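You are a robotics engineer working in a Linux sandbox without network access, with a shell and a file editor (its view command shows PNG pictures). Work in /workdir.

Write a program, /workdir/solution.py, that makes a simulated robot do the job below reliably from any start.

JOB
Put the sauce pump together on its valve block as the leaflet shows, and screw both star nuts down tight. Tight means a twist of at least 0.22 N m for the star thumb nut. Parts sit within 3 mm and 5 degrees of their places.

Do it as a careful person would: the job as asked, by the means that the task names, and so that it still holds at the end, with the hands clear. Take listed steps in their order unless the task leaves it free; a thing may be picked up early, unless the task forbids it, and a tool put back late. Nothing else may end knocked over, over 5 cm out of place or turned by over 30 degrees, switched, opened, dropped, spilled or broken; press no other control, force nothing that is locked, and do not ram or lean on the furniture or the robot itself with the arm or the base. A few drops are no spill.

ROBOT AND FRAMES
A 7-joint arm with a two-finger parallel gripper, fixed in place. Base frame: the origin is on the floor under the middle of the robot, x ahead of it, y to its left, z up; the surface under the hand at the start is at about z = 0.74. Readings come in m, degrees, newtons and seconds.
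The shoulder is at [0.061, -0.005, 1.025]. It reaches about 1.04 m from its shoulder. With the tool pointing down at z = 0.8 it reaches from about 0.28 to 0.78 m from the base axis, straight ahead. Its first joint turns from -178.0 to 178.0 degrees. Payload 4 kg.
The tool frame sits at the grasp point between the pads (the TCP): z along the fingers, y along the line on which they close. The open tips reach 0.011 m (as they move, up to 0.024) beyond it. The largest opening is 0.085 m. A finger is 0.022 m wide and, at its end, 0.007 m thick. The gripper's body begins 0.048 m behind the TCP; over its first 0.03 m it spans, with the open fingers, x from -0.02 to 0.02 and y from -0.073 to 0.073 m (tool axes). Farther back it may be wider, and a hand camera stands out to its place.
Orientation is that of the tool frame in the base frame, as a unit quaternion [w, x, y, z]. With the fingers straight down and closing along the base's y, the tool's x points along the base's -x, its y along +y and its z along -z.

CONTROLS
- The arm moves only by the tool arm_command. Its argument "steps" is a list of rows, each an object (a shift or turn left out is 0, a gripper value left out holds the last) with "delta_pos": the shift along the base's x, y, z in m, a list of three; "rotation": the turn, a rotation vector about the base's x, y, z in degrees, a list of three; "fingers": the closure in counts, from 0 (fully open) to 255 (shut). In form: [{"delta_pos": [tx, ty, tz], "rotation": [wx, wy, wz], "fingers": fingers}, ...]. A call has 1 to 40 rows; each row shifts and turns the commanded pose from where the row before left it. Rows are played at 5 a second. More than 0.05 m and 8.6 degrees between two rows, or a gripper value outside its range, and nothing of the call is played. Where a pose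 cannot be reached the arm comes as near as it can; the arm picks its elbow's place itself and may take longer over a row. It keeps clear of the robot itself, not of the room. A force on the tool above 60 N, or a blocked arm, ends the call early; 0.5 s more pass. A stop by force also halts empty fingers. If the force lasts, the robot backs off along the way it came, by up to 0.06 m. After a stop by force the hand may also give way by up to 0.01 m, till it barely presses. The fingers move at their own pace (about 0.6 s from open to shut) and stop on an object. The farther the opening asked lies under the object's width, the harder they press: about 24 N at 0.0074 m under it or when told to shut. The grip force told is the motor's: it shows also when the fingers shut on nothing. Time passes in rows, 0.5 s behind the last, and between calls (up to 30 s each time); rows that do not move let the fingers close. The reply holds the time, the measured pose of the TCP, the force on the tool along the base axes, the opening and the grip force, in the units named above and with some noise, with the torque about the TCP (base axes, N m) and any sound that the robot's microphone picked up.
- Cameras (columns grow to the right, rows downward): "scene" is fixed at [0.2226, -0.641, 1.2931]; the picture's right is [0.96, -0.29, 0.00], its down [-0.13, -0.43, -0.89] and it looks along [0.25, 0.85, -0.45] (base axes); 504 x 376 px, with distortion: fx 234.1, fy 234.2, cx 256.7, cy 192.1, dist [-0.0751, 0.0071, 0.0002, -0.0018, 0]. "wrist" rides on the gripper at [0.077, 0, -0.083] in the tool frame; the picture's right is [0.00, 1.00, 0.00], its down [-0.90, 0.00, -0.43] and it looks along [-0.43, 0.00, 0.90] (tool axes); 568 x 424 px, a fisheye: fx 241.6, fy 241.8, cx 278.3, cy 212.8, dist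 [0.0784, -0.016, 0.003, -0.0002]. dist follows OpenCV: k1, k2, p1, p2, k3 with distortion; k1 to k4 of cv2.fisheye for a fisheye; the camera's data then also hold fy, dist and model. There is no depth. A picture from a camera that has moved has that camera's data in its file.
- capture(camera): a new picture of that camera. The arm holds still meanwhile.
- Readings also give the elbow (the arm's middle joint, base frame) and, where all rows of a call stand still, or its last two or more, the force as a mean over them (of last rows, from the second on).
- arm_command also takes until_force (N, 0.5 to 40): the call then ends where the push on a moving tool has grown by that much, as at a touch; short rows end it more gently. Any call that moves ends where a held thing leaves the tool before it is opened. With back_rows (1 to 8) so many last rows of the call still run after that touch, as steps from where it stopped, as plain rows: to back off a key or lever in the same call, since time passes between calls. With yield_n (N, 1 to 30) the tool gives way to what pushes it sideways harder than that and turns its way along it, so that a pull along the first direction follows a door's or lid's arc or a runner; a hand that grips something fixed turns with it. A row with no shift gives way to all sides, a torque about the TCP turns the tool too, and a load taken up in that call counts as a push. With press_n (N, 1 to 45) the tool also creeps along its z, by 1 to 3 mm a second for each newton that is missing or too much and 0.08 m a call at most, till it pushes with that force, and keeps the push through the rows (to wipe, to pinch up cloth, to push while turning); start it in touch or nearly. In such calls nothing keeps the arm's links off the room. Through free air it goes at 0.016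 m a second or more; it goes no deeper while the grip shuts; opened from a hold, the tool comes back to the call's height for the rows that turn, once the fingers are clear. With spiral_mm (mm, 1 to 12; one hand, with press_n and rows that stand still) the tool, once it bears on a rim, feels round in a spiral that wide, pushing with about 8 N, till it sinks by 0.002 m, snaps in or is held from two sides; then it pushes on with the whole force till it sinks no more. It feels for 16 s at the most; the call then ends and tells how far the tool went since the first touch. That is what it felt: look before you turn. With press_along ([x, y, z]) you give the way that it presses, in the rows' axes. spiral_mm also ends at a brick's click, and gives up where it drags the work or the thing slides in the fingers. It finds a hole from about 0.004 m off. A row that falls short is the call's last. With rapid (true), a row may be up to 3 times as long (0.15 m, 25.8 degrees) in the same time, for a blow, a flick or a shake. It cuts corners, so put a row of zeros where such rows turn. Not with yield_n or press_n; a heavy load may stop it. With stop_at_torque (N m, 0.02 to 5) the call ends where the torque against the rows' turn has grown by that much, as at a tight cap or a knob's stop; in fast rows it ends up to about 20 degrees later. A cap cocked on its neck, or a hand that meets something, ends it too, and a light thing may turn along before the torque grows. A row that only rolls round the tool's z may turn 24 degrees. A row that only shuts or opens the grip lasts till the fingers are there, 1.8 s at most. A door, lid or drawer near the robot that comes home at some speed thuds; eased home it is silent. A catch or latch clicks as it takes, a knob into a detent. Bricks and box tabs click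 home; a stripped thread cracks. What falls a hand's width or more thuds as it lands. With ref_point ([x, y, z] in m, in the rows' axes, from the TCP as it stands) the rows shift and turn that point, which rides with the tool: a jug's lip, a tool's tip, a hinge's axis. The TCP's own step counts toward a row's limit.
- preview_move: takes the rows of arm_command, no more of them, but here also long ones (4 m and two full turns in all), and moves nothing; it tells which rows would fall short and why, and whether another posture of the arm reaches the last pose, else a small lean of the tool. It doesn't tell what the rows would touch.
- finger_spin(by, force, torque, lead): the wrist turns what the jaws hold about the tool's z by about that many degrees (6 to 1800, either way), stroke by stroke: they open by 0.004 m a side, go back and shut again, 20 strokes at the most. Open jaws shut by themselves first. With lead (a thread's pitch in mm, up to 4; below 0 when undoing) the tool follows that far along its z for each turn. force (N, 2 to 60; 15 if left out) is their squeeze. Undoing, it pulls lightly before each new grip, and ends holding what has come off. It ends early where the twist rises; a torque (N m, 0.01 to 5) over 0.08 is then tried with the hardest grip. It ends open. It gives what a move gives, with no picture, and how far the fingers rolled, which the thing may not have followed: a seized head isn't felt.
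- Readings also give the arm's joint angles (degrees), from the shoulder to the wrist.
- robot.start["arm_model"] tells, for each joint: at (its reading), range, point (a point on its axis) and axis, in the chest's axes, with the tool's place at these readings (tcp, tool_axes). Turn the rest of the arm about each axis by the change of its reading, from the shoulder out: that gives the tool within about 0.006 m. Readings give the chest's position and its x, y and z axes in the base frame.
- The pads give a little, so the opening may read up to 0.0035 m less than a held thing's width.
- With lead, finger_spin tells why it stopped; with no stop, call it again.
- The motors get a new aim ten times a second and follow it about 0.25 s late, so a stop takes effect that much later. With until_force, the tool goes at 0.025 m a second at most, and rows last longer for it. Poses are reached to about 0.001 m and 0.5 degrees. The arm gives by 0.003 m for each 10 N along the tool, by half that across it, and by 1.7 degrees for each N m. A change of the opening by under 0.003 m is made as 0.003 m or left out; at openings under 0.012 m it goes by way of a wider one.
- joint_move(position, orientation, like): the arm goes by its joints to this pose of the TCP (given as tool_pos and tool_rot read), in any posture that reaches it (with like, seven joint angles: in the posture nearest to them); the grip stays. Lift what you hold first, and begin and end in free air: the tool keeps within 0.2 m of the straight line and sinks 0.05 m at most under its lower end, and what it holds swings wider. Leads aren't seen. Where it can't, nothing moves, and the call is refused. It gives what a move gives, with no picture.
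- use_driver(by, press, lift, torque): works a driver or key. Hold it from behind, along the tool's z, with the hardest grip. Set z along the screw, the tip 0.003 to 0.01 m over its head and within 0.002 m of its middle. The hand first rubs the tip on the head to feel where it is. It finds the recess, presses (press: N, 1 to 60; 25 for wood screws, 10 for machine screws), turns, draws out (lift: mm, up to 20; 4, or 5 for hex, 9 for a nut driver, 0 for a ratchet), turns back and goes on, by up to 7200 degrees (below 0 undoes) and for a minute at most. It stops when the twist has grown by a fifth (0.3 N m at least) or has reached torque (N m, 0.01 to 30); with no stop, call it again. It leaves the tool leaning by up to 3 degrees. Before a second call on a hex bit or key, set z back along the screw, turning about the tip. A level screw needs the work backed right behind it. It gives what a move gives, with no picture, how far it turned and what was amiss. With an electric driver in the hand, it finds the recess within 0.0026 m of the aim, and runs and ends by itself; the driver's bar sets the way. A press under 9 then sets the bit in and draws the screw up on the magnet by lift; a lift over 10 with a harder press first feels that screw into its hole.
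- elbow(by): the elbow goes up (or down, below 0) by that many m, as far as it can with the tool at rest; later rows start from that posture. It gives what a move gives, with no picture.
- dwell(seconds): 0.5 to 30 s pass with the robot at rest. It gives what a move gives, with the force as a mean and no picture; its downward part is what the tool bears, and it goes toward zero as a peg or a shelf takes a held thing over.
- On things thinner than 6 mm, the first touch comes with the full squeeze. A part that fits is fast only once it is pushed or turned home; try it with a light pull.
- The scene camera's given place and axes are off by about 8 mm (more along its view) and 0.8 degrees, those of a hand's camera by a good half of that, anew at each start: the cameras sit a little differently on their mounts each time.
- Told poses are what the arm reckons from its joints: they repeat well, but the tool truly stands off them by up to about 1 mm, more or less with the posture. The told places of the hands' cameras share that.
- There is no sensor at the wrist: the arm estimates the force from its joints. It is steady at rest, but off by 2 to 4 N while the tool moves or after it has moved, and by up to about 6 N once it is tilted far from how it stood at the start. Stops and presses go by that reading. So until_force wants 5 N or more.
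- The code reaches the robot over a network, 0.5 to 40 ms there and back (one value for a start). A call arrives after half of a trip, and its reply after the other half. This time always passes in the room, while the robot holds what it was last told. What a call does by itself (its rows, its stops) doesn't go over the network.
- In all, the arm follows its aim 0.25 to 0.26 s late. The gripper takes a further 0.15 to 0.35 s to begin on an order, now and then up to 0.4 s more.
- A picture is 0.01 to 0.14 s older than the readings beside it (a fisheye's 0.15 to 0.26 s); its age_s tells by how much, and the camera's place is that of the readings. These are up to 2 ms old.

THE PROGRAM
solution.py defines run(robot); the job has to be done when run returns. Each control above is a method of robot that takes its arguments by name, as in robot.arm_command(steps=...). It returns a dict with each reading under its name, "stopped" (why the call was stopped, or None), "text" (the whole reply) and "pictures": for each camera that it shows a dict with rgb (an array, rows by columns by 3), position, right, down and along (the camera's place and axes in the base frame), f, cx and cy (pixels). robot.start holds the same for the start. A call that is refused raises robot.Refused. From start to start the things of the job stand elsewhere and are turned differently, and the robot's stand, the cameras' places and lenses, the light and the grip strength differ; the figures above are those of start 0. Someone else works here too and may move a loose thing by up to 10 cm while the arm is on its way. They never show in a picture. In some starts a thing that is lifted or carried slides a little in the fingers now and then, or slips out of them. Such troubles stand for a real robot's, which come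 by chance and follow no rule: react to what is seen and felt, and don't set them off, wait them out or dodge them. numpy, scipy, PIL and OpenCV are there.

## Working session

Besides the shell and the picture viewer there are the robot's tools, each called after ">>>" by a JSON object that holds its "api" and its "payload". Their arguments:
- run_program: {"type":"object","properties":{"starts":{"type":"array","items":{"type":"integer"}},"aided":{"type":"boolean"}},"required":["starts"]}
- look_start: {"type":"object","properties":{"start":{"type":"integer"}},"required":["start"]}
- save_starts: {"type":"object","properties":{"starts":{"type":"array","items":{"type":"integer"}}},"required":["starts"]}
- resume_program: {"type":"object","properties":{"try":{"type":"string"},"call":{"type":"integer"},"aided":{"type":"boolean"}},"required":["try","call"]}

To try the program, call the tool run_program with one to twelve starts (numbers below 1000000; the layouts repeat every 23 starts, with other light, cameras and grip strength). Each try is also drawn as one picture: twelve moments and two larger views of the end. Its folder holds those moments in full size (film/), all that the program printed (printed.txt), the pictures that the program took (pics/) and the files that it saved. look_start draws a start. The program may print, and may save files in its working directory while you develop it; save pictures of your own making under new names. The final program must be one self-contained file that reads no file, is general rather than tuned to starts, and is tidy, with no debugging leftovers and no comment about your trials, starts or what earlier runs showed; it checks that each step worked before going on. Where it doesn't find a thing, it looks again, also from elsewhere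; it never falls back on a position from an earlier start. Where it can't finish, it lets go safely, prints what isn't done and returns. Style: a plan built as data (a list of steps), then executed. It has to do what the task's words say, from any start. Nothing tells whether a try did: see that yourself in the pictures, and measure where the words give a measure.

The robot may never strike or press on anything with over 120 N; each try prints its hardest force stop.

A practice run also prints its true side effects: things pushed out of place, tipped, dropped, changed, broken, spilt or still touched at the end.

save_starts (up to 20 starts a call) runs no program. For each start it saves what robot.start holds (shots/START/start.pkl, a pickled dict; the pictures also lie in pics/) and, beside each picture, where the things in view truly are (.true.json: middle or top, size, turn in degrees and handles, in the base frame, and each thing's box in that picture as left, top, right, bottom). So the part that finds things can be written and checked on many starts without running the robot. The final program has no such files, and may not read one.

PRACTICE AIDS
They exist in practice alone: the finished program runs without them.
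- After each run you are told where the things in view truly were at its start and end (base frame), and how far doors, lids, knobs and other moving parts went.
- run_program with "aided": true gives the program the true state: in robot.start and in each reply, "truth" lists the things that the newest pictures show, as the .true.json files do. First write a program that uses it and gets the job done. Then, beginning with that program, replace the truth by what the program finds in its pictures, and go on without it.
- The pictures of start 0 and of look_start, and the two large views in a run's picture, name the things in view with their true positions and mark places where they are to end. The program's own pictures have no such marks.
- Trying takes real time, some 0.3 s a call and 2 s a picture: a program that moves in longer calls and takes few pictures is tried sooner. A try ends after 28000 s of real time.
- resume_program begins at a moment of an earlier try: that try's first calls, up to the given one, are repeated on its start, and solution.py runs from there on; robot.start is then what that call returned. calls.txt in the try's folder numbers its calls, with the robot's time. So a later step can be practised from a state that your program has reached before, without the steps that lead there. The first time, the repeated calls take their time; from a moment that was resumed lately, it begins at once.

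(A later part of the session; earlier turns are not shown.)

```bash
cd /workdir; python3 dev/sumlog.py '030_start*' 30 | grep -v "aside\|real\|put together\| hold .* A TRUE\|round" | cut -c1-400
```

```text
== 030_start90
   ball 155.5 hold 0.62 -0.1 0.0 -0.4/0.0 0.0 0.0 | 0.81 -3.3 -0.1 3.5/0.0 -0.0 -0.0 | B TRUE -0.2 -0.1 0.1 tilt 8 (0)
   cylinder 253.5 sighting 0.35 492 0.2 -0.4 -0.5/0.3 -0.5 -0.0 | TRUE 0.2 -0.2 -0.0 tilt 0 (0)
   piston 350.4 sighting 0.42 135 0.5 0.8 -0.0/0.1 0.2 -0.0 | TRUE -0.8 -0.2 0.5 tilt 0 (0)
   nut 495.9 hold 0.46 -0.0 -0.0 -0.2/-0.1 0.1 0.0 | 0.77 0.8 0.1 -3.7/0.1 -34.1 0.0 | B TRUE -2.7 0.4 1.0 tilt 40 (0)
== 030_start91
   fit the pump cylinder at 58: the pump cylinder is no longer where it was
== 030_start92
   cylinder 210.5 sighting 0.32 477 0.4 0.1 -0.5/0.2 0.0 -0.0 | TRUE 1.3 0.2 -0.0 tilt 0 (0)
   cylinder 233.0 sighting 0.36 474 -0.0 -0.2 -0.5/0.4 0.0 0.0 | TRUE 0.3 -0.8 -0.0 tilt 0 (0)
== 030_start93
== 030_start94
   fit the pump cylinder at 0: the pump cylinder is no longer where it was
   cylinder 225.6 sighting 0.04 936 0.2 0.4 0.1/-0.0 0.0 0.0 | TRUE -0.8 -114.4 -0.1 tilt 0 (0)
   piston 304.3 stop lag 0.0 stopped in row 6: the held thing left the tool; the commanded pose is now the measured one [0.2, 0.6, 0.6]
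   fit the piston at 0: the piston left the fingers
== 030_start95
   ring 169.3 sighting 0.53 338 -0.2 0.4 -0.1/-0.0 0.1 0.0 | TRUE -1.3 -1.6 5.5 tilt 18 (0)
   ring 172.5 tamped [ 0.1 0.3 -0.3]
   fit the piston at 0: the star thumb nut is no longer where it was
== 030_start96
   cylinder 227.4 sighting 0.41 457 0.2 -0.7 -0.2/-0.1 -0.2 -0.0 | TRUE -0.1 -0.0 -0.0 tilt 0 (0)
hold ball 0.44/0.74/0.84; hold cylinder 0.47/0.71/0.82; hold nut 0.10/0.72/0.82; hold piston 0.56/0.81/0.86; hold ring 0.71/0.85/0.94; hold yoke 0.90/0.92/0.94; left cylinder -1.30/-0.80/-0.20; left nut -0.10/0.40/1.80; left piston -1.60/-0.60/0.60; left yoke -1.70/-0.60/0.60; sight ball 0.64/0.68/0.71; sight cylinder 0.04/0.60/0.71; sight nut 0.64/0.72/0.79; sight piston 0.42/0.62/0.74; sight rin
```

```bash
cd /workdir && grep -n "hold 0.10" runs/030_start*/log.txt | cut -c1-170; awk '($1>488 && $1<530)' runs/030_start90/log.txt | cut -c1-150 | grep -v "block\|stop lag 0.[1-9]\|watch" | head -20; grep -h "spin" runs/029_start8[3-5]/log.txt | awk '{print $1,$3,$4,$(NF-5),$(NF-4),$(NF-3)}' | tr '\n' ';' | cut -c1-1500
```

```text
runs/030_start91/log.txt:200: 459.9    hold 0.10 0.0 -0.0 0.0/0.0 -0.0 0.0 | 0.10 0.3 -0.0 -0.3/0.1 0.2 -0.0 | A TRUE 0.0 -1.2 -0.1 tilt 0 (0)
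 488.9    closed 33.9 19.6 off 0.0 -0.5 -0.8/-0.0 -0.1 -0.3 |
 488.9    taken 0.43 0.8 -0.1 -1.0/-0.1 0.3 -0.4 | TRUE -2.4 0.3 0.5 tilt 0 (40)
 490.7    hold 0.52 0.3 -0.0 -0.4/0.0 0.1 -0.1 | 0.49 0.6 -0.0 -0.8/0.0 2.4 -0.1 | A TRUE -2.1 -0.1 0.8 tilt 0 (40)
 490.7 seat star thumb nut cost 0.0 drop 0.0
 495.9    hold 0.46 -0.0 -0.0 -0.2/-0.1 0.1 0.0 | 0.77 0.8 0.1 -3.7/0.1 -34.1 0.0 | B TRUE -2.7 0.4 1.0 tilt 40 (0)
 495.9 aside star thumb nut [ 432. -506.  750.] tilt 0 drop 3.2
 501.2    hold 0.72 0.6 0.1 -0.1/0.2 -0.5 -0.2 | 0.71 0.6 0.1 -0.4/0.3 -3.4 -0.5 | A TRUE -3.3 -0.4 5.6 tilt 6 (0)
 503.7    stop lag 2.5 stopped in row 5: the force on the tool changed by as much as was asked; the commanded pose now lies on the row's line, as far 
 504.8    stop lag 1.2 stopped in row 3: the force on the tool changed by as much as was asked; the commanded pose now lies on the row's line, as far 
 506.0    stop lag 1.4 stopped in row 3: the force on the tool changed by as much as was asked; the commanded pose now lies on the row's line, as far 
 506.0    down -0.1 -0.7 5.9/0.1 0.1 -0.3 |
 523.7 round [ 432. -506.  750.] nut 0.77 tilt 0 lacking 0
 523.7 grasp star thumb nut [ 431.8 -505.5  750. ] tilt 0 cost 0.1 slant 0 grip 0 open 47
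 525.7 grasp star thumb nut [ 431.9 -505.4  750.1] tilt 0 cost 0.0 slant 0 grip 0 open 47
477.1 720.0 None [-0.3 0.1 0.8];555.4 720.0 None [-0.4 0.6 0.2];620.5 820.0 None [-0.3 -0.1 0.9];651.4 276.0 None [-0.5 0.5 -0.3];722.5 840.0 None [-0.2 0.7 1.5];753.3 266.0 None 0. -0. 0.2];800.8 396.0 the [-0.7 1. -0.6];853.0 322.0 the [-0.6 -0.1 -1.7];873.2 22.0 the [-0.1 -0. 0.7];896.4 31.0 the [-0.6 -0. 0.4];real cpu 57 'arm_command': 243, 'finger_spin':;526.1 720.0 None 0.2 0.1 -0.3];631.6 720.0 None [0.3 0.1 1.4];697.5 820.0 None [-0.2 0. 1.7];727.8 228.0 None 0.1 -0.1 -0.3];796.6 840.0 None 0.3 0.3 -0.3];826.9 229.0 None [-0. 0.8 0.1];874.6 426.0 the 0.5 -0.2 0.3];929.3 347.0 the [-0.1 -0.1 1.2];950.5 16.0 the 0.2 -1. 0.2];971.9 17.0 the 0.1 0.3 -0.1];real cpu 82 'arm_command': 280, 'finger_spin':;776.2 720.0 None [-0.1 -0.1 -0.9];957.6 720.0 None [-0.6 -0.1 -0.2];1022.9 850.0 None [-0.3 -0. -0.3];1055.0 314.0 None [-0.6 -0.3 0.6];1127.0 870.0 None 0. -0.2 -0.4];1157.2 232.0 None 0. 0.4 -0.2];1204.5 400.0 the 0.3 -0.7 -0.1];1247.2 281.0 the [-0.1 -0.4 0.9];1267.6 16.0 the -1.5 0. ];1287.7 1.0 the [-0.6 0.2 -0.2];real cpu 140 'arm_command': 493, 'finger_spin':;
```

```bash
cd /workdir && grep "survey\|round" runs/030_start90/log.txt | cut -c1-220; awk '($1>470 && $1<489)' runs/030_start90/log.txt | cut -c1-150; grep -h "grasp star" runs/0{29,30}_start*/log.txt | awk '{for(i=1;i<=NF;i++) if($i=="tilt") print $(i+1)}' | sort -n | uniq -c | tr '\n' ';'; sed -n 196,203p runs/030_start91/log.txt | cut -c1-150
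```

```text
  50.6 survey bar 0.88 ball 0.88 ball 0.85 ball 0.83 ring 0.84 ring 0.84 ring 0.82 cylinder 0.72 cylinder 0.70 cylinder 0.68 nut 0.73 nut 0.63 piston 0.80 piston 0.80 piston 0.47
  96.7 round [ 527.3 -407.6  792.4] bar 0.93 tilt 4 piston 0.69 tilt 0 lacking 0
 523.7 round [ 432. -506.  750.] nut 0.77 tilt 0 lacking 0
 476.6    spin 720.0 None [-0.3 -0.9  3.1] -87.6 open 44
 477.9    sighting 0.65 295 0.2 0.2 -0.0/-0.0 0.0 0.5 | TRUE 0.2 -0.2 0.5 tilt 0 (0)
 477.9 grasp star thumb nut [ 736.9 -497.6  758.5] tilt 53 cost 18.2 slant 24 grip 3 open 52
 481.6    watch star thumb nut True 0.56 (0.63) -0.3 0.2 -0.5/6.2 3.6 -0.0 | TRUE -1.7 1.5 0.0 tilt 0 (46)
 481.6 grasp star thumb nut [ 736.7 -497.5  758. ] tilt 46 cost 17.6 slant 24 grip 3 open 52
 483.7    watch star thumb nut True 0.51 (0.63) -0.7 0.9 1.5/5.4 2.7 -0.0 | TRUE -1.0 0.6 -1.5 tilt 0 (40)
 488.9    closed 33.9 19.6 off 0.0 -0.5 -0.8/-0.0 -0.1 -0.3 |
 488.9    taken 0.43 0.8 -0.1 -1.0/-0.1 0.3 -0.4 | TRUE -2.4 0.3 0.5 tilt 0 (40)
     72 0;      1 46;      1 53;      3 89;      3 90;      1 91;      1 92;      4 180; 454.6    closed 29.1 37.7 off -0.3 0.2 0.3/0.1 -0.1 -0.0 |
 454.6    taken 0.73 0.2 0.3 0.2/0.0 -0.1 0.3 | TRUE 0.9 -1.3 -0.1 tilt 0 (0)
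 456.4    hold 0.82 0.0 -0.0 -0.1/-0.0 -0.0 -0.0 | 0.82 0.2 -0.0 -0.3/-0.0 0.1 -0.0 | A TRUE 0.3 -1.6 -0.1 tilt 0 (0)
 456.4 seat star thumb nut cost 0.0 drop 0.0
 459.9    hold 0.10 0.0 -0.0 0.0/0.0 -0.0 0.0 | 0.10 0.3 -0.0 -0.3/0.1 0.2 -0.0 | A TRUE 0.0 -1.2 -0.1 tilt 0 (0)
 459.9    block -0.1 -0.5 0.0/-0.0 -0.1 0.0 | 0.68 611
 464.4    stop lag 1.2 stopped in row 3: the force on the tool changed by as much as was asked; the commanded pose now lies on the row's line, as far 
 464.4    left -0.1 -0.3 0.4/-0.1 0.2 -0.2 | [0.4, -0.5, -0.4] [0.19, 0.05, -0.02]
```

```bash
cd /workdir && ls && wc -l src/*
```

```text
dev
pics
runs
shots
solution.py
src
start0
view
    87 src/a_head.py
   205 src/b_solids.py
   169 src/c_shapes.py
   153 src/d_view.py
   198 src/e_fit.py
   229 src/f_scene.py
   172 src/g_arm.py
   253 src/h_grasp.py
   544 src/i_job.py
  2010 total
```

```bash
cd /workdir && cat src/f_scene.py
```

```text
# ---------------------------------------------------------------- what stands on the table

class Relief:
    """A map of how high the given things reach over the table."""

    def __init__(self, grid, things, base=None):
        self.grid, self.wide = grid, {}
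        heights = np.full(grid.shape, TABLE, np.float32) if base is None else base.heights.copy()
        for skin in (thing.skin for thing in things):
            np.maximum.at(heights, grid.cells(skin), skin[:, 2])
        self.heights = cv2.morphologyEx(heights, cv2.MORPH_CLOSE, np.ones((3, 3)))

    def gap(self, points, margin=0.0):
        """How far the points are above everything within the margin round them."""
        if margin not in self.wide:
            size = 2 * round(abs(margin) / self.grid.cell) + 1
            spread_by = cv2.dilate if margin > 0 else cv2.erode
            form = cv2.MORPH_ELLIPSE if size < 20 else cv2.MORPH_RECT
            self.wide[margin] = spread_by(self.heights, cv2.getStructuringElement(form, (size, size)))
        return points[..., 2] - self.wide[margin][self.grid.cells(points)]

    def lowered(self, places, points):
        """The places, at the heights where points that ride with them come to rest."""
        return places - Z * self.gap(places[:, None] + points, -2 * MM).min(1)[:, None]


class Scene:
    """The table, its fixtures and the parts, as last seen."""

    def __init__(self, views, mount):
        self.mount, self.block, self.parts = mount, None, []
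        coarse = Grid((-1.2, -1.2), (1.3, 1.3), 0.01)
        green = cv2.morphologyEx(np.uint8(tinted(views, 'green', coarse.points(0)) > 0.5), cv2.MORPH_OPEN, None)
        if green.sum() < 1500:
            raise Trouble('the table was not found')
        self.outline = cv2.boxPoints(cv2.minAreaRect(np.float32(coarse.points(0)[green > 0, :2])))
        low, high = self.outline.min(0), self.outline.max(0)
        self.plan, self.fine = Grid(low - 0.03, high + 0.03, 4 * MM), Grid(low - 0.3, high + 0.3, 2 * MM)
        self.find_fixtures(views)

    def on_table(self, points, margin=0.0):
        corners = self.outline - self.outline.mean(0)
        sides = (corners + np.roll(corners, 1, 0)) / 2
        beyond = (points[..., :2] - self.outline.mean(0)) @ unit(sides).T - np.linalg.norm(sides, axis=1)
        return beyond.max(-1) < -margin

    def find_fixtures(self, views):
        """Finds the boards, the block and the leaflet, and from them how the camera sits."""
        places, mount = self.plan.points(0), None if self.block else self.mount
        inner = self.on_table(places, 0.06)
        boards = match_apart((SEAL_BOARD, PISTON_BOARD), views, self.plan, inner)
        fit(boards, [FLAT] * 2, views, (16, 16, 12, 9, 6, 4), mount=mount)
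        found = match_apart((BLOCK, SEAL_BOARD, PISTON_BOARD), views, self.plan, inner)
        fit(found, [FLAT] * 3, views, (6, 4, 3, 2, 2), found, mount)
        covered = cv2.erode(np.uint8(tinted(views, 'green', places) < 0.3), np.ones((19, 19))) > 0
        unexplained = covered & (Relief(self.fine, found).gap(places + MM * Z, 0.02) > 0)
        leaflet = match_from_above(LEAFLET, views, self.plan, unexplained & self.on_table(places, 0.03))
        fit([leaflet], [FLAT], views, (8, 5, 3), found)
        slides = np.arange(-30, 31)[:, None] * MM * leaflet.pose.R[:, 0]
        leaflet.pose = leaflet.pose.shifted(slides[agreement(leaflet, views, found, slides)[0].argmax()])
        if agreement(found[0], views, self.parts)[0][0] < 0.5 and not self.block:
            raise Trouble('the valve block was not found')
        self.block = self.block or found[0]
        self.fixtures = [self.block, *found[1:], leaflet]
        self.map_ground()

    def calibrate(self, views):
        """Settles the camera's mount and the block's place, given close views of the block as well."""
        fit(self.fixtures[:3], [FLAT] * 3, views, (2, 1.5, 1, 1), self.things, self.mount)
        self.map_ground()

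    def map_ground(self):
        self.ground = Relief(self.fine, self.fixtures + self.built)

    @property
    def built(self):
        return [part for part in self.parts if part.seat is not None]

    @property
    def things(self):
        return self.fixtures + [part for part in self.parts if not part.in_hand]

    def loose(self, kinds=PARTS, near=None, within=0.16):
        return [part for part in self.parts if part.kind in kinds and part.seat is None and not part.in_hand
                and (near is None or np.linalg.norm((part.pose.p - near)[:2]) < within + part.shape.reach)]

    def lacking(self, kinds=PARTS):
        return sum(len(kind.places) for kind in kinds) - sum(part.kind in kinds for part in self.parts)

    def seat(self, kind, x):
        return self.block.pose @ Pose(np.array([x, 0, kind.seat]) * MM)

    def seated(self, kind, x):
        return next((part for part in self.parts if part.kind is kind and part.seat == x), None)

    def forget(self, part):
        self.parts.remove(part)
        self.map_ground()

    def relief(self, without=None):
        return Relief(self.fine, [part for part in self.loose() if part is not without], self.ground)

    def judge(self, part, views, others, lenience=0.0):
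        """Scores the part by its outline and its colour; with the wrong colour it keeps the share `lenience`."""
        edges = agreement(part, views, others)[0]
        body = part.pose.out(part.shape.core)
        views = nearest_views(views, body.mean(0), 9, self.fixtures) or views
        in_sight = average(views, [view.clear for view in views], body).sum()
        colour = ramp(tinted(views, part.kind.tint, body).sum() / (in_sight + 0.1), 0.1, 0.5)
        part.score = edges[0] * max(colour, lenience)

    def refine(self, part, views, others, reaches=(4, 3, 2, 1.5)):
        """Fits the part's pose, and lays it flat on what is under it if the pictures allow that."""
        fit([part], [LOOSE], views, reaches, others)
        self.judge(part, views, others)
        upright = Z * np.sign(part.pose.axis[2] + 0.1) if part.kind is not BALL else part.pose.axis
        level = swing(part.pose.axis, upright) @ part.pose.R
        sink, sink_tilted = (self.ground.lowered(part.pose.p[None], part.shape.skin @ R.T)[0, 2] - part.pose.p[2]
                             for R in (level, part.pose.R))
        would_drop_flat = part.kind is NUT and sink < sink_tilted and angle(part.pose.axis, upright) < 35
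        nearly_flat = part.shape.reach * np.linalg.norm(part.pose.axis - upright) < 4.5 * MM
        if (would_drop_flat or nearly_flat) and abs(sink) < 7 * MM:
            sight = unit(sum(unit(part.pose.p - view.pose.p) * view.scale(part.pose.p)**2 for view in views))
            flat = Thing(part.kind, Pose(part.pose.p + sight * sink / sight[2], level))
            fit([flat], [FLAT], views, (2.5, 2, 1.5), others)
            self.judge(flat, views, others)
            if flat.score > part.score - (0.35 if would_drop_flat else 0.15 if abs(sink) < 3 * MM else 0.04):
                part.pose, part.score = flat.pose, flat.score

    def shows(self, part, views, lenience=0.0):
        """The part where the views show it within a few mm of its last place, or None if they show too little."""
        shifts = Grid((-5 * MM, -5 * MM), (5 * MM, 5 * MM), MM).points(-TABLE).reshape(-1, 3)
        others = [thing for thing in self.things if thing is not part]
        scores, seen = agreement(part, views, others, shifts)
        if seen < 40 or not nearest_views(views, part.pose.p, 1):
            return None
        found = Thing(part.kind, part.pose.shifted(shifts[scores.argmax()]))
        found.views = nearest_views([*part.views, *views], found.pose.p + 5 * MM * Z, 4, [self.block]) or views
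        self.refine(found, found.views, others, (3, 2, 1.5))
        self.judge(found, views, others, lenience)
        return found

    def sighting(self, part, views):
        """The part as the views show it in or next to its seat."""
        others = [thing for thing in self.things if thing is not part]
        seen = Thing(part.kind, part.pose)
        if part.kind is NUT:
            tries = [Thing(NUT, part.pose @ Pose(lift * MM * Z, turn(Z, spin)))
                     for spin in range(0, 60, 6) for lift in (0, 3, 6)]
            seen = max(tries, key=lambda nut: agreement(nut, views, others)[0][0])
        leeway = ((0.2, 0.2, 3), (0.2, 0.2, 5)) if part.kind is NUT else ((1.5, 1.5, 0.3), (0.3, 0.3, 0.5))
        fit([seen], [latitude(*leeway)], views, (2.5, 2, 1.5, 1), others)
        self.judge(seen, views, others, {PISTON: 1.0, CYLINDER: 0.6, NUT: 0.6}.get(part.kind, 0.0))
        note('   sighting %.2f %.0f' % (seen.score, agreement(seen, views, others)[1]), tw(seen.pose.twist_from(part.pose)), true(part.kind, part.pose))  # DEV
        return seen

    def search(self, kind, cue, seed, views):
        """The part of this kind that best explains the pictures round the seed."""
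        shape = kind.shape
        shifts = Grid((-1, -1), (1, 1), 0.25).points(-TABLE).reshape(-1, 3) * (0.008 + shape.reach / 10)
        nearby = [thing for thing in self.things
                  if np.linalg.norm(thing.pose.p - seed) < 0.1 + shape.reach + thing.shape.reach]
        found = []
        for tilt in cue.tilts:
            tries = []
            for yaw in np.arange(0, 360 if tilt % 180 else kind.repeat or 1, math.degrees(6 * MM / shape.reach)):
                R = turn(Z, yaw) @ turn(Y, tilt)
                places = self.ground.lowered(seed + shifts - R[:, 2] * cue.along * MM, shape.specks @ R.T)
                tries.append((R, places, tinted(views, kind.tint, places[:, None] + shape.core @ R.T).mean(1)))
            least = max(colour.max() for _, _, colour in tries) - 0.12
            best = []
            for R, places, colour in tries:
                if colour.max() >= least:
                    middle = np.median(places, 0)
                    score = colour + agreement(Thing(kind, Pose(middle, R)), views, (), places - middle)[0]
                    best.append(Thing(kind, Pose(places[score.argmax()], R), score.max()))
            found.append(max(best, key=lambda part: part.score))
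            found[-1].views = views
            self.refine(found[-1], views, nearby)
        return max(found, key=lambda part: part.score)

    def find(self, kind, views, count, near=None):
        """Up to count parts of the kind that aren't on the list yet, anywhere or near a place."""
        places, relief = self.plan.points(0), self.relief()
        allowed = self.on_table(places) & (np.linalg.norm(places[..., :2], axis=2) < 1.05)
        if near is not None:
            allowed &= np.linalg.norm((places - near)[..., :2], axis=2) < 0.17
            on_block = np.all(np.abs(self.block.pose.into(places)[..., :2]) < BLOCK.shape.solids[0].high[:2], 2)
            places[on_block, 2] -= self.ground.gap(places[on_block], 8 * MM) + 4 * MM
        seeds = []
        for cue in kind.cues:
            shown = np.float32(allowed & (relief.gap(places + 0.022 * Z, 4 * MM) > 0))
            for tint, heights in cue.tints.items():
                shown[allowed] *= np.mean([tinted(views, tint, places[allowed] + h * MM * Z) for h in heights], 0)
            shown = blur(shown, (3 * MM if kind is PISTON else 0.6 * kind.shape.reach) / self.plan.cell)
            peaks = places[self.plan.cells(self.plan.peaks(shown, 0.015, 0.05)[:cue.tries])]
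            seeds += [(rank, cue, seed) for rank, seed in enumerate(peaks)]
        found, least = [], 0.3 if near is None else 0.45
        for _, cue, seed in sorted(seeds, key=lambda entry: entry[0] / entry[1].tries):
            if sum(part.score > 0.6 for part in found) >= count:
                break
            showing = nearest_views(views, seed + 0.025 * Z, 5, self.fixtures)
            if len(showing) < min(2, len(views)):
                continue
            part = self.search(kind, cue, seed, showing)
            if near is not None and kind is not BALL and cue is kind.cues[-1] and 0.15 < part.score < 0.6:
                propped = replace(cue, tilts=range(20, 90 if kind.reversible else 180, 20))
                leaning = self.search(kind, propped, seed, showing)
                part = leaning if leaning.score > 0.6 else part
            if part.score > least and (relief.gap(part.pose.out(part.shape.core)) < -MM).mean() < 0.4:
                twins = [other for other in found if np.linalg.norm(other.pose.p - part.pose.p) < 0.02]
                found = [other for other in found if other not in twins]
                found.append(max(twins + [part], key=lambda part: part.score))
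        return sorted(found, key=lambda part: -part.score)[:count]

    def complete(self, views, near=None):
        """Adds to the list what the views show of the parts that it lacks, be they loose or fallen into a seat."""
        empty = [(kind, x) for kind in LEAFLET_ORDER for x in kind.places if not self.seated(kind, x)]
        for kind, x in empty if near is not None else ():
            part = Thing(kind, self.seat(kind, x), seat=x)
            if kind is empty[0][0] and self.lacking([kind]) and np.linalg.norm((part.pose.p - near)[:2]) < 0.13:
                if self.sighting(part, views).score > max(kind.sure, 0.5):
                    self.parts.append(part)
                    self.map_ground()
        for kind in PARTS:
            while self.lacking([kind]) and (found := self.find(kind, views, self.lacking([kind]), near)):
                self.parts += [part for part in found if part.score > 0.45] or found[:1]
```

```bash
cd /workdir && cat src/c_shapes.py | sed -n 60,169p; cat dev/test_survey.py; cat dev/test_lean.py; cat dev/lib.py
```

```text
class Grip:
    """A way to take a part, in mm and in the part's axes."""
    width: float
    point: tuple             # where the pads meet it
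    depth: float             # how far the fingertips pass that point
    cost: float = 0
    aside: float = 0         # how far the point lies off the middle of the pads, either way
    spins: range = range(0, 360, 15)
    rolls: tuple = (0,)
    sink: float = 0          # how much lower the hand is sent, so that the fingertips slide on the table
    lays: bool = True        # whether the part can be laid on its side from this grip
    endwise: bool = False    # whether the pads close along the part's axis


@dataclass(eq=False)
class Kind:
    """A sort of thing. Parts have their origin in the middle, and z up as they are built in."""
    name: str
    shape: Shape
    repeat: float = 0        # degrees about z after which it looks the same; 0 for round things
    places: tuple = ()       # mm along the block of its seats
    tint: str = None
    cues: tuple = ()
    grips: tuple = ()
    seat: float = 0          # mm over the table of its middle, when it is in place
    drop: float = 0          # mm above its place from which it may be let go
    lead_in: float = 0       # mm above that at which it first meets its mates
    press: float = 2.5       # mm past that height to which the hand is sent
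    lean: float = 0          # degrees by which the tool may lean while it is put in
    squeeze: float = 8       # mm under its width to which the fingers are sent; 0 for a soft part
    roll: float = 0.3        # degrees by which it may stay askew between the pads
    sure: float = 0.3        # the score at which a picture shows it in its seat
    reversible: bool = False


CENTRES, STUDS, ROW = (-58, 0, 58), (-108, 108), (-75, 0, 75)
BLOCK = Kind('valve block', Shape(
    [Box((-124, 124), (-31, 31), (25, 64), 't')]
    + [Box((s * 93, s * 123), (-31, 31), (0, 25), '') for s in (1, -1)]
    + [Box((s * 93, s * 123), (-51.5, 51.5), (0, 4), 't') for s in (1, -1)]
    + [Rod(8, 64, 153, x, shows='s') for x in STUDS],
    [Rod(43.4, 53, 64, x, shows='t') for x in CENTRES] + [Rod(25, 30, 53, x, shows='t') for x in CENTRES],
    step=3 * MM), 180)
SEAL_BOARD = Kind('seal drain board', Shape(
    [Box((-119.7, 119.7), (-129.7, 129.7), (0, 8), 'tb')]
    + [Rod(25, 8, 12, x, -90, '') for x in ROW] + [Rod(25, 8, 18, x, 80, 't') for x in ROW]
    + [Box((x - 5, x + 5), (-38, 14), (8, 18), 't') for x in ROW],
    [Rod(21, 8, 12, x, -90, 't') for x in ROW], step=4 * MM), 360)
PISTON_BOARD = Kind('piston drain board', Shape(
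    [Box((-129.7, 129.7), (-129.7, 129.7), (0, 8), 'tb')]
    + [Rod(5, 8, 12, x, -90, 't') for x in (-45, 45)] + [Rod(40, 8, 19, x, 80, '') for x in ROW]
    + [Box((x - 5, x + 5), (-45, 15), (8, 18), 't') for x in (-83, 83)],
    [Rod(34.5, 8, 19, x, 80, 't') for x in ROW], step=4 * MM), 360)
LEAFLET = Kind('leaflet', Shape(
    [Box((-210, 210), (0, 301), (-3, 0), 't', Pose([0, -0.097, 0.005], turn(X, 60)))], step=5 * MM), 360)

ORIGIN = (0, 0, 0)
BALL = Kind(
    'valve ball', Shape([Sphere(22)]), places=CENTRES, tint='red', cues=[Cue({'red': (15,)}, (0,))],
    grips=[Grip(22, ORIGIN, 8), Grip(22, ORIGIN, 5.5, 1.5), Grip(22, ORIGIN, 7, 1, 5), Grip(22, ORIGIN, 4.5, 3, 6)],
    seat=41, drop=36, press=-1.5, lean=5, sure=0.4)
RING = Kind(
    'seal ring', Shape([Rod(39, -2.5, 2.5, shows='tb')], [Rod(25, -2.5, 2.5, shows='tb')]),
    places=CENTRES, tint='blue', cues=[Cue({'blue': (4, 20)}, (0,))],
    grips=[Grip(28, ORIGIN, 5), Grip(28, ORIGIN, 4, 2, 4), Grip(28, ORIGIN, 1.5, 6, sink=2.2),
           Grip(28, ORIGIN, 0.5, 10, 7, sink=2.2)],
    seat=55.5, drop=22, lean=18, squeeze=0, sure=0.45, reversible=True)
CYLINDER = Kind(
    'pump cylinder', Shape([Rod(40, -35, 35)], [Rod(31, -35, 35, shows='t')], step=3 * MM),
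    places=CENTRES, tint='amber', cues=[Cue({'amber': (25,)}, (0, 13, 90))],
    grips=[Grip(40, (0, 0, 18), 12), Grip(40, ORIGIN, 12, 1), Grip(40, (0, 0, 26), 8, 1.5),
           Grip(40, (0, 0, -18), 12, 2), Grip(70, ORIGIN, 6, 8, spins=range(0, 360, 180), endwise=True)],
    seat=93, lead_in=6, lean=33, reversible=True)
PISTON = Kind(
    'piston', Shape([Rod(30.5, -44.5, -24.5), Rod(30.6, -35.5, -33, shows='tb'),
                     Rod(10, -24.5, 42.5, shows='s'), Rod(8, 42.5, 44.5, shows='t')]),
    places=CENTRES, tint='grey',
    cues=[Cue({'upright': (45, 60, 75), 'pale': (18,)}, (0,), tries=40),
          Cue({'bluish': (25,), 'pale': (18,)}, (99, 92, 85), -34)],
    grips=[Grip(10, (0, 0, 36), 8), Grip(10, (0, 0, 39), 8, 0.5), Grip(10, (0, 0, 41), 8, 1),
           Grip(30.5, (0, 0, -28), 7, 1), Grip(30.5, (0, 0, -35), 8, 1), Grip(30.5, (0, 0, -40), 6, 3),
           Grip(10, (0, 0, -5), 6, 1.5, 4), Grip(10, (0, 0, 10), 4, 4, 5)],
    seat=102.5, lead_in=70, lean=26)
YOKE = Kind(
    'yoke bar', Shape([Box((-124, 124), (-23, 23), (-7, 7))], [Rod(12, -7, 7, x, shows='t') for x in CENTRES]
                      + [Rod(9, -7, 7, x, shows='t') for x in STUDS], step=3 * MM),
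    repeat=180, places=(0,), tint='blue', cues=[Cue({'blue': (20,)}, (0, 5, 11))],
    grips=[Grip(46, (x, 0, 0), depth, abs(x) / 8 + (9 - depth) / 3, 0, range(0, 360, 180), (0, -4, 4, -8, 8))
           for x in (0, -15, 15, -30, 30) for depth in (9, 5.5, 2.5)],
    seat=135, lead_in=25, lean=18, roll=3, sure=0.5, reversible=True)
NUT = Kind(
    'star thumb nut', Shape([Star(34, 27.7, -1.5, 10), Rod(19, -10, -1.5, shows='bs')]),
    repeat=60, places=STUDS, tint='dark', cues=[Cue({'dark': (14,)}, (0, 55, 90, 180))],
    grips=[Grip(width, (0, 0, 4), depth, cost + (8 - depth) / 2, 0, range(first, 360, 60), lays=not first)
           for width, first, cost in ((29.4, 30, 0), (33.5, 0, 1)) for depth in (8, 5)]
    + [Grip(33.5, (0, 0, 2), 4.5, 6, 6.5, range(0, 360, 60)), Grip(29.4, (0, 0, 2), 4.5, 7, 6.5, range(30, 360, 60)),
       Grip(20, ORIGIN, 5, 8, spins=range(0, 360, 180), endwise=True)],
    seat=159, lead_in=4, lean=4, squeeze=13, sure=0.4)
PARTS = (YOKE, BALL, RING, CYLINDER, NUT, PISTON)            # the easiest to find first
LEAFLET_ORDER = (BALL, RING, CYLINDER, PISTON, YOKE, NUT)
ROUND_STUDS = Shape([Rod(18, 64, 158, x) for x in STUDS], step=20 * MM)
ROUND_BLOCK = Shape([Box((-124, 124), (-33, 33), (0, 66)), Box((-80, 80), (-21, 21), (66, 130))], step=20 * MM)

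BLOCK_TOP = 64       # mm over the table
RING_FLAT = 0.75     # the score below which a ring may be lying askew in its bore
PITCH = 1.25         # mm, of the studs' thread
NUT_DOWN = 152       # mm over the table of the middle of a nut that bears on the yoke
TIGHT = 0.32         # N m, with a margin over the 0.22 that the job asks for


# test_survey.py RUNDIR... : repeats the first survey of full runs offline
exec(open('/workdir/dev/lib.py').read())
cv2.setNumThreads(1)
def first_views(d):
    V=[];mount=None;last=None;prev=None
    with open(d+'/rec.pkl','rb') as f:
        t1=float([l for l in open(d+'/log.txt') if ' after ' in l][0].split()[0])
        while True:
            name,kw,rep=pickle.load(f)
            if rep.get('time_s',0)>t1+0.3: break
            mount=mount or Mount(rpose(rep).inverse()@told_pose(rep['pictures']['wrist']))
            if 'tool_rot' in rep: last=rep
            if name=='capture':
                p=rep['pictures']['wrist']; p['rgb']=cv2.imdecode(p['rgb'],cv2.IMREAD_UNCHANGED)
                v=View(p,mount,rpose(last),last['opening']); v.truth=rep.get('truth'); v.again=prev=='capture'; V.append(v)
            prev=name
    close=V[-4:]; V=V[:-4]; k=[i for i,v in enumerate(V) if v.again]
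    return (V[:k[0]] if k else V),close
if __name__=='__main__':
  for d in sys.argv[1:]:
    t0=time.time(); V,C=first_views(d); m=V[0].mount; T=alltruth(V+C)
    try: sc=Scene(V,m)
    except Trouble as e: print(d,e); continue
    line=' '.join('%.2f'%agreement(f,V,sc.fixtures)[0][0] for f in sc.fixtures); V=V+C; sc.calibrate(V); bad=''
    sc.complete(V)
    for kind in PARTS:
        F=sc.loose([kind]); tt=[t for t in T if t['name']==kind.name]
        for f in F if tt else []:
            t=min(tt,key=lambda t:np.linalg.norm(t['centre']-f.pose.p)); e=(f.pose.p-t['centre'])*1000; dt=angle(f.pose.axis,Z)-t['tilt']
            if np.linalg.norm(e)>4 or (abs(dt)>4 and kind is not BALL): bad+='\n     %s at %s err %s tilt %.0f vs %d score %.2f'%(kind.name,f.pose.p.round(3),e.round(1),angle(f.pose.axis,Z),t['tilt'],f.score)
        if len(F)<len(kind.places): bad+='\n     MISSING '+kind.name
        line+=' %s %.2f'%(kind.name.split()[-1][:3],min([f.score for f in F]+[9]))
    print(d.split('/')[-1],line,'%.0fs'%(time.time()-t0),bad,flush=True)
exec(open('/workdir/dev/lib.py').read())
cv2.setNumThreads(1)
def setup(d,t):
    V=run_views(d); k=V.index(at(V,t)); s=int(d.split('start')[1]); sc,_=cached_scene(23+s%23,False); sc.block.pose=V[0].block; sc.map_ground()
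    return sc,V[k-2:k+1]
for tilts in ((0,55,90,180),(0,90,180)):
    NUT.cues[0].tilts=tilts
    for t in (538.2,613.3,631.9):
        sc,W=setup('runs/026_start82',t); t0=time.time(); F=sc.find(NUT,W,1,np.array([0.29,0.39,0.75]))
        print(tilts,t,[(f.pose.p.round(3),round(angle(f.pose.axis,Z)),round(f.score,2)) for f in F],'%.0fs'%(time.time()-t0))
NUT.cues[0].tilts=(0,55,90,180)
for d,t,near in (('runs/026_start82',613.3,(0.3,0.39)),('runs/026_start79',499.7,(0.57,-0.24))):
  sc,W=setup(d,t); sc.parts=[Thing(k,sc.seat(k,x),seat=x) for k in LEAFLET_ORDER[:5] for x in k.places]; sc.map_ground()
  for kind in (RING,CYLINDER,PISTON,YOKE):
    t0=time.time(); F=sc.find(kind,W,1,np.array([*near,0.75])); print(kind.name,[(f.pose.p.round(3),round(angle(f.pose.axis,Z)),round(f.score,2)) for f in F],'%.0fs'%(time.time()-t0))
import glob, pickle, sys, os, time, json
_src = ''.join(open(f).read() for f in sorted(glob.glob('/workdir/src/*.py')))
open('/tmp/_all.py','w').write(_src)
exec(compile(_src, '/tmp/_all.py', 'exec'))
np.set_printoptions(suppress=True, precision=4, linewidth=200)
def load(f): return pickle.load(open(f, 'rb'))
def montage(ims, out, cols=2, scale=1.0):
    ims=[cv2.resize(i,None,fx=scale,fy=scale,interpolation=cv2.INTER_CUBIC) if scale!=1 else i for i in ims]
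    h=max(i.shape[0] for i in ims); w=max(i.shape[1] for i in ims)
    rows=(len(ims)+cols-1)//cols
    M=np.zeros((rows*h,cols*w,3),np.uint8)
    for k,i in enumerate(ims): M[(k//cols)*h:(k//cols)*h+i.shape[0],(k%cols)*w:(k%cols)*w+i.shape[1]]=i
    cv2.imwrite(out,M[:,:,::-1])
def records(d):
    out=[]
    with open(d+'/rec.pkl','rb') as f:
        while True:
            try: r=pickle.load(f)
            except Exception: break
            for p in (r[2].get('pictures') or {}).values():
                if p['rgb'].ndim<3: p['rgb']=cv2.imdecode(p['rgb'],cv2.IMREAD_UNCHANGED)
            out.append(r)
    return out
def rpose(rep):
    w,x,y,z=rep['tool_rot']; return Pose(rep['tool_pos'],Rotation.from_quat([x,y,z,w]).as_matrix())
def recviews(d,mount=None):
    V=[]
    for name,kw,rep in records(d):
        mount=mount or Mount(rpose(rep).inverse()@told_pose(rep['pictures']['wrist']))
        if 'tool_rot' in rep: last=rep
        if rep.get('pictures') and 'wrist' in rep['pictures']:
            v=View(rep['pictures']['wrist'],mount,rpose(last),last['opening']); v.truth=rep.get('truth'); V.append(v)
    return V
def surveydir(s): return glob.glob('/workdir/runs/00[789]_start%d'%s)[0]
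def alltruth(V):
    T={}
    for v in V:
        for t in v.truth or []: T[(t['name'],tuple(t['centre']))]=t
    return list(T.values())
def draw(v,things,scale=2,crop=None,color=(255,0,255)):
    im=cv2.resize(v.rgb,None,fx=scale,fy=scale,interpolation=cv2.INTER_CUBIC)
    for t in things:
        for p in visible_edges(t,v,things)[1]: cv2.circle(im,tuple(np.round(((p+.5)*scale-.5)*8).astype(int)),6,color,-1,cv2.LINE_AA,3)
    if crop is not None:
        c=v.project(np.array(crop[0],float)); r=crop[1]
        x,y=[int(np.clip(c[k]-r[k],0,v.size[k]-2*r[k])*scale) for k in (0,1)]
        im=im[y:y+int(2*r[1]*scale),x:x+int(2*r[0]*scale)]
    return im
KINDS={k.name:k for k in (BLOCK,SEAL_BOARD,PISTON_BOARD,LEAFLET)+PARTS}
def cached_scene(s,parts=True):
    V=recviews(surveydir(s)); e,o,T=load('/workdir/dev/scenes/%d.pkl'%s); m=V[0].mount; m.error=Pose(*e)
    sc=Scene.__new__(Scene); sc.mount=m; sc.outline=o; T=[Thing(KINDS[n],Pose(p,R)) for n,p,R in T]
    low,high=o.min(0),o.max(0); sc.plan,sc.fine=Grid(low-.03,high+.03,4*MM),Grid(low-.3,high+.3,2*MM)
    sc.block,sc.fixtures,sc.parts=T[0],T[:4],T[4:] if parts else []; sc.ground=Relief(sc.fine,sc.fixtures)
    return sc,V
import re
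def run_views(d):
    """time-stamped views of a run, with its calibrated mount"""
    V=[];mount=None
    for name,kw,rep in records(d):
        mount=mount or Mount(rpose(rep).inverse()@told_pose(rep['pictures']['wrist']))
        if 'tool_rot' in rep: last=rep
        if name=='capture':
            v=View(rep['pictures']['wrist'],mount,rpose(last),last['opening']); v.t=last['time_s']; v.truth=rep.get('truth'); v.opening=last['opening']; V.append(v)
    l=[l for l in open(d+'/log.txt') if ' after ' in l][0]; n=[float(x) for x in re.findall(r'-?\d+\.?\d*',l)]
    mount.error=Pose().nudged(np.r_[np.array(n[1:4])*MM,np.radians(n[4:7])])
    for v in V: v.block=Pose(np.array(n[7:10])*MM,turn(Z,n[10]))
    return V
def at(V,t): return min(V,key=lambda v:abs(v.t-t))
```

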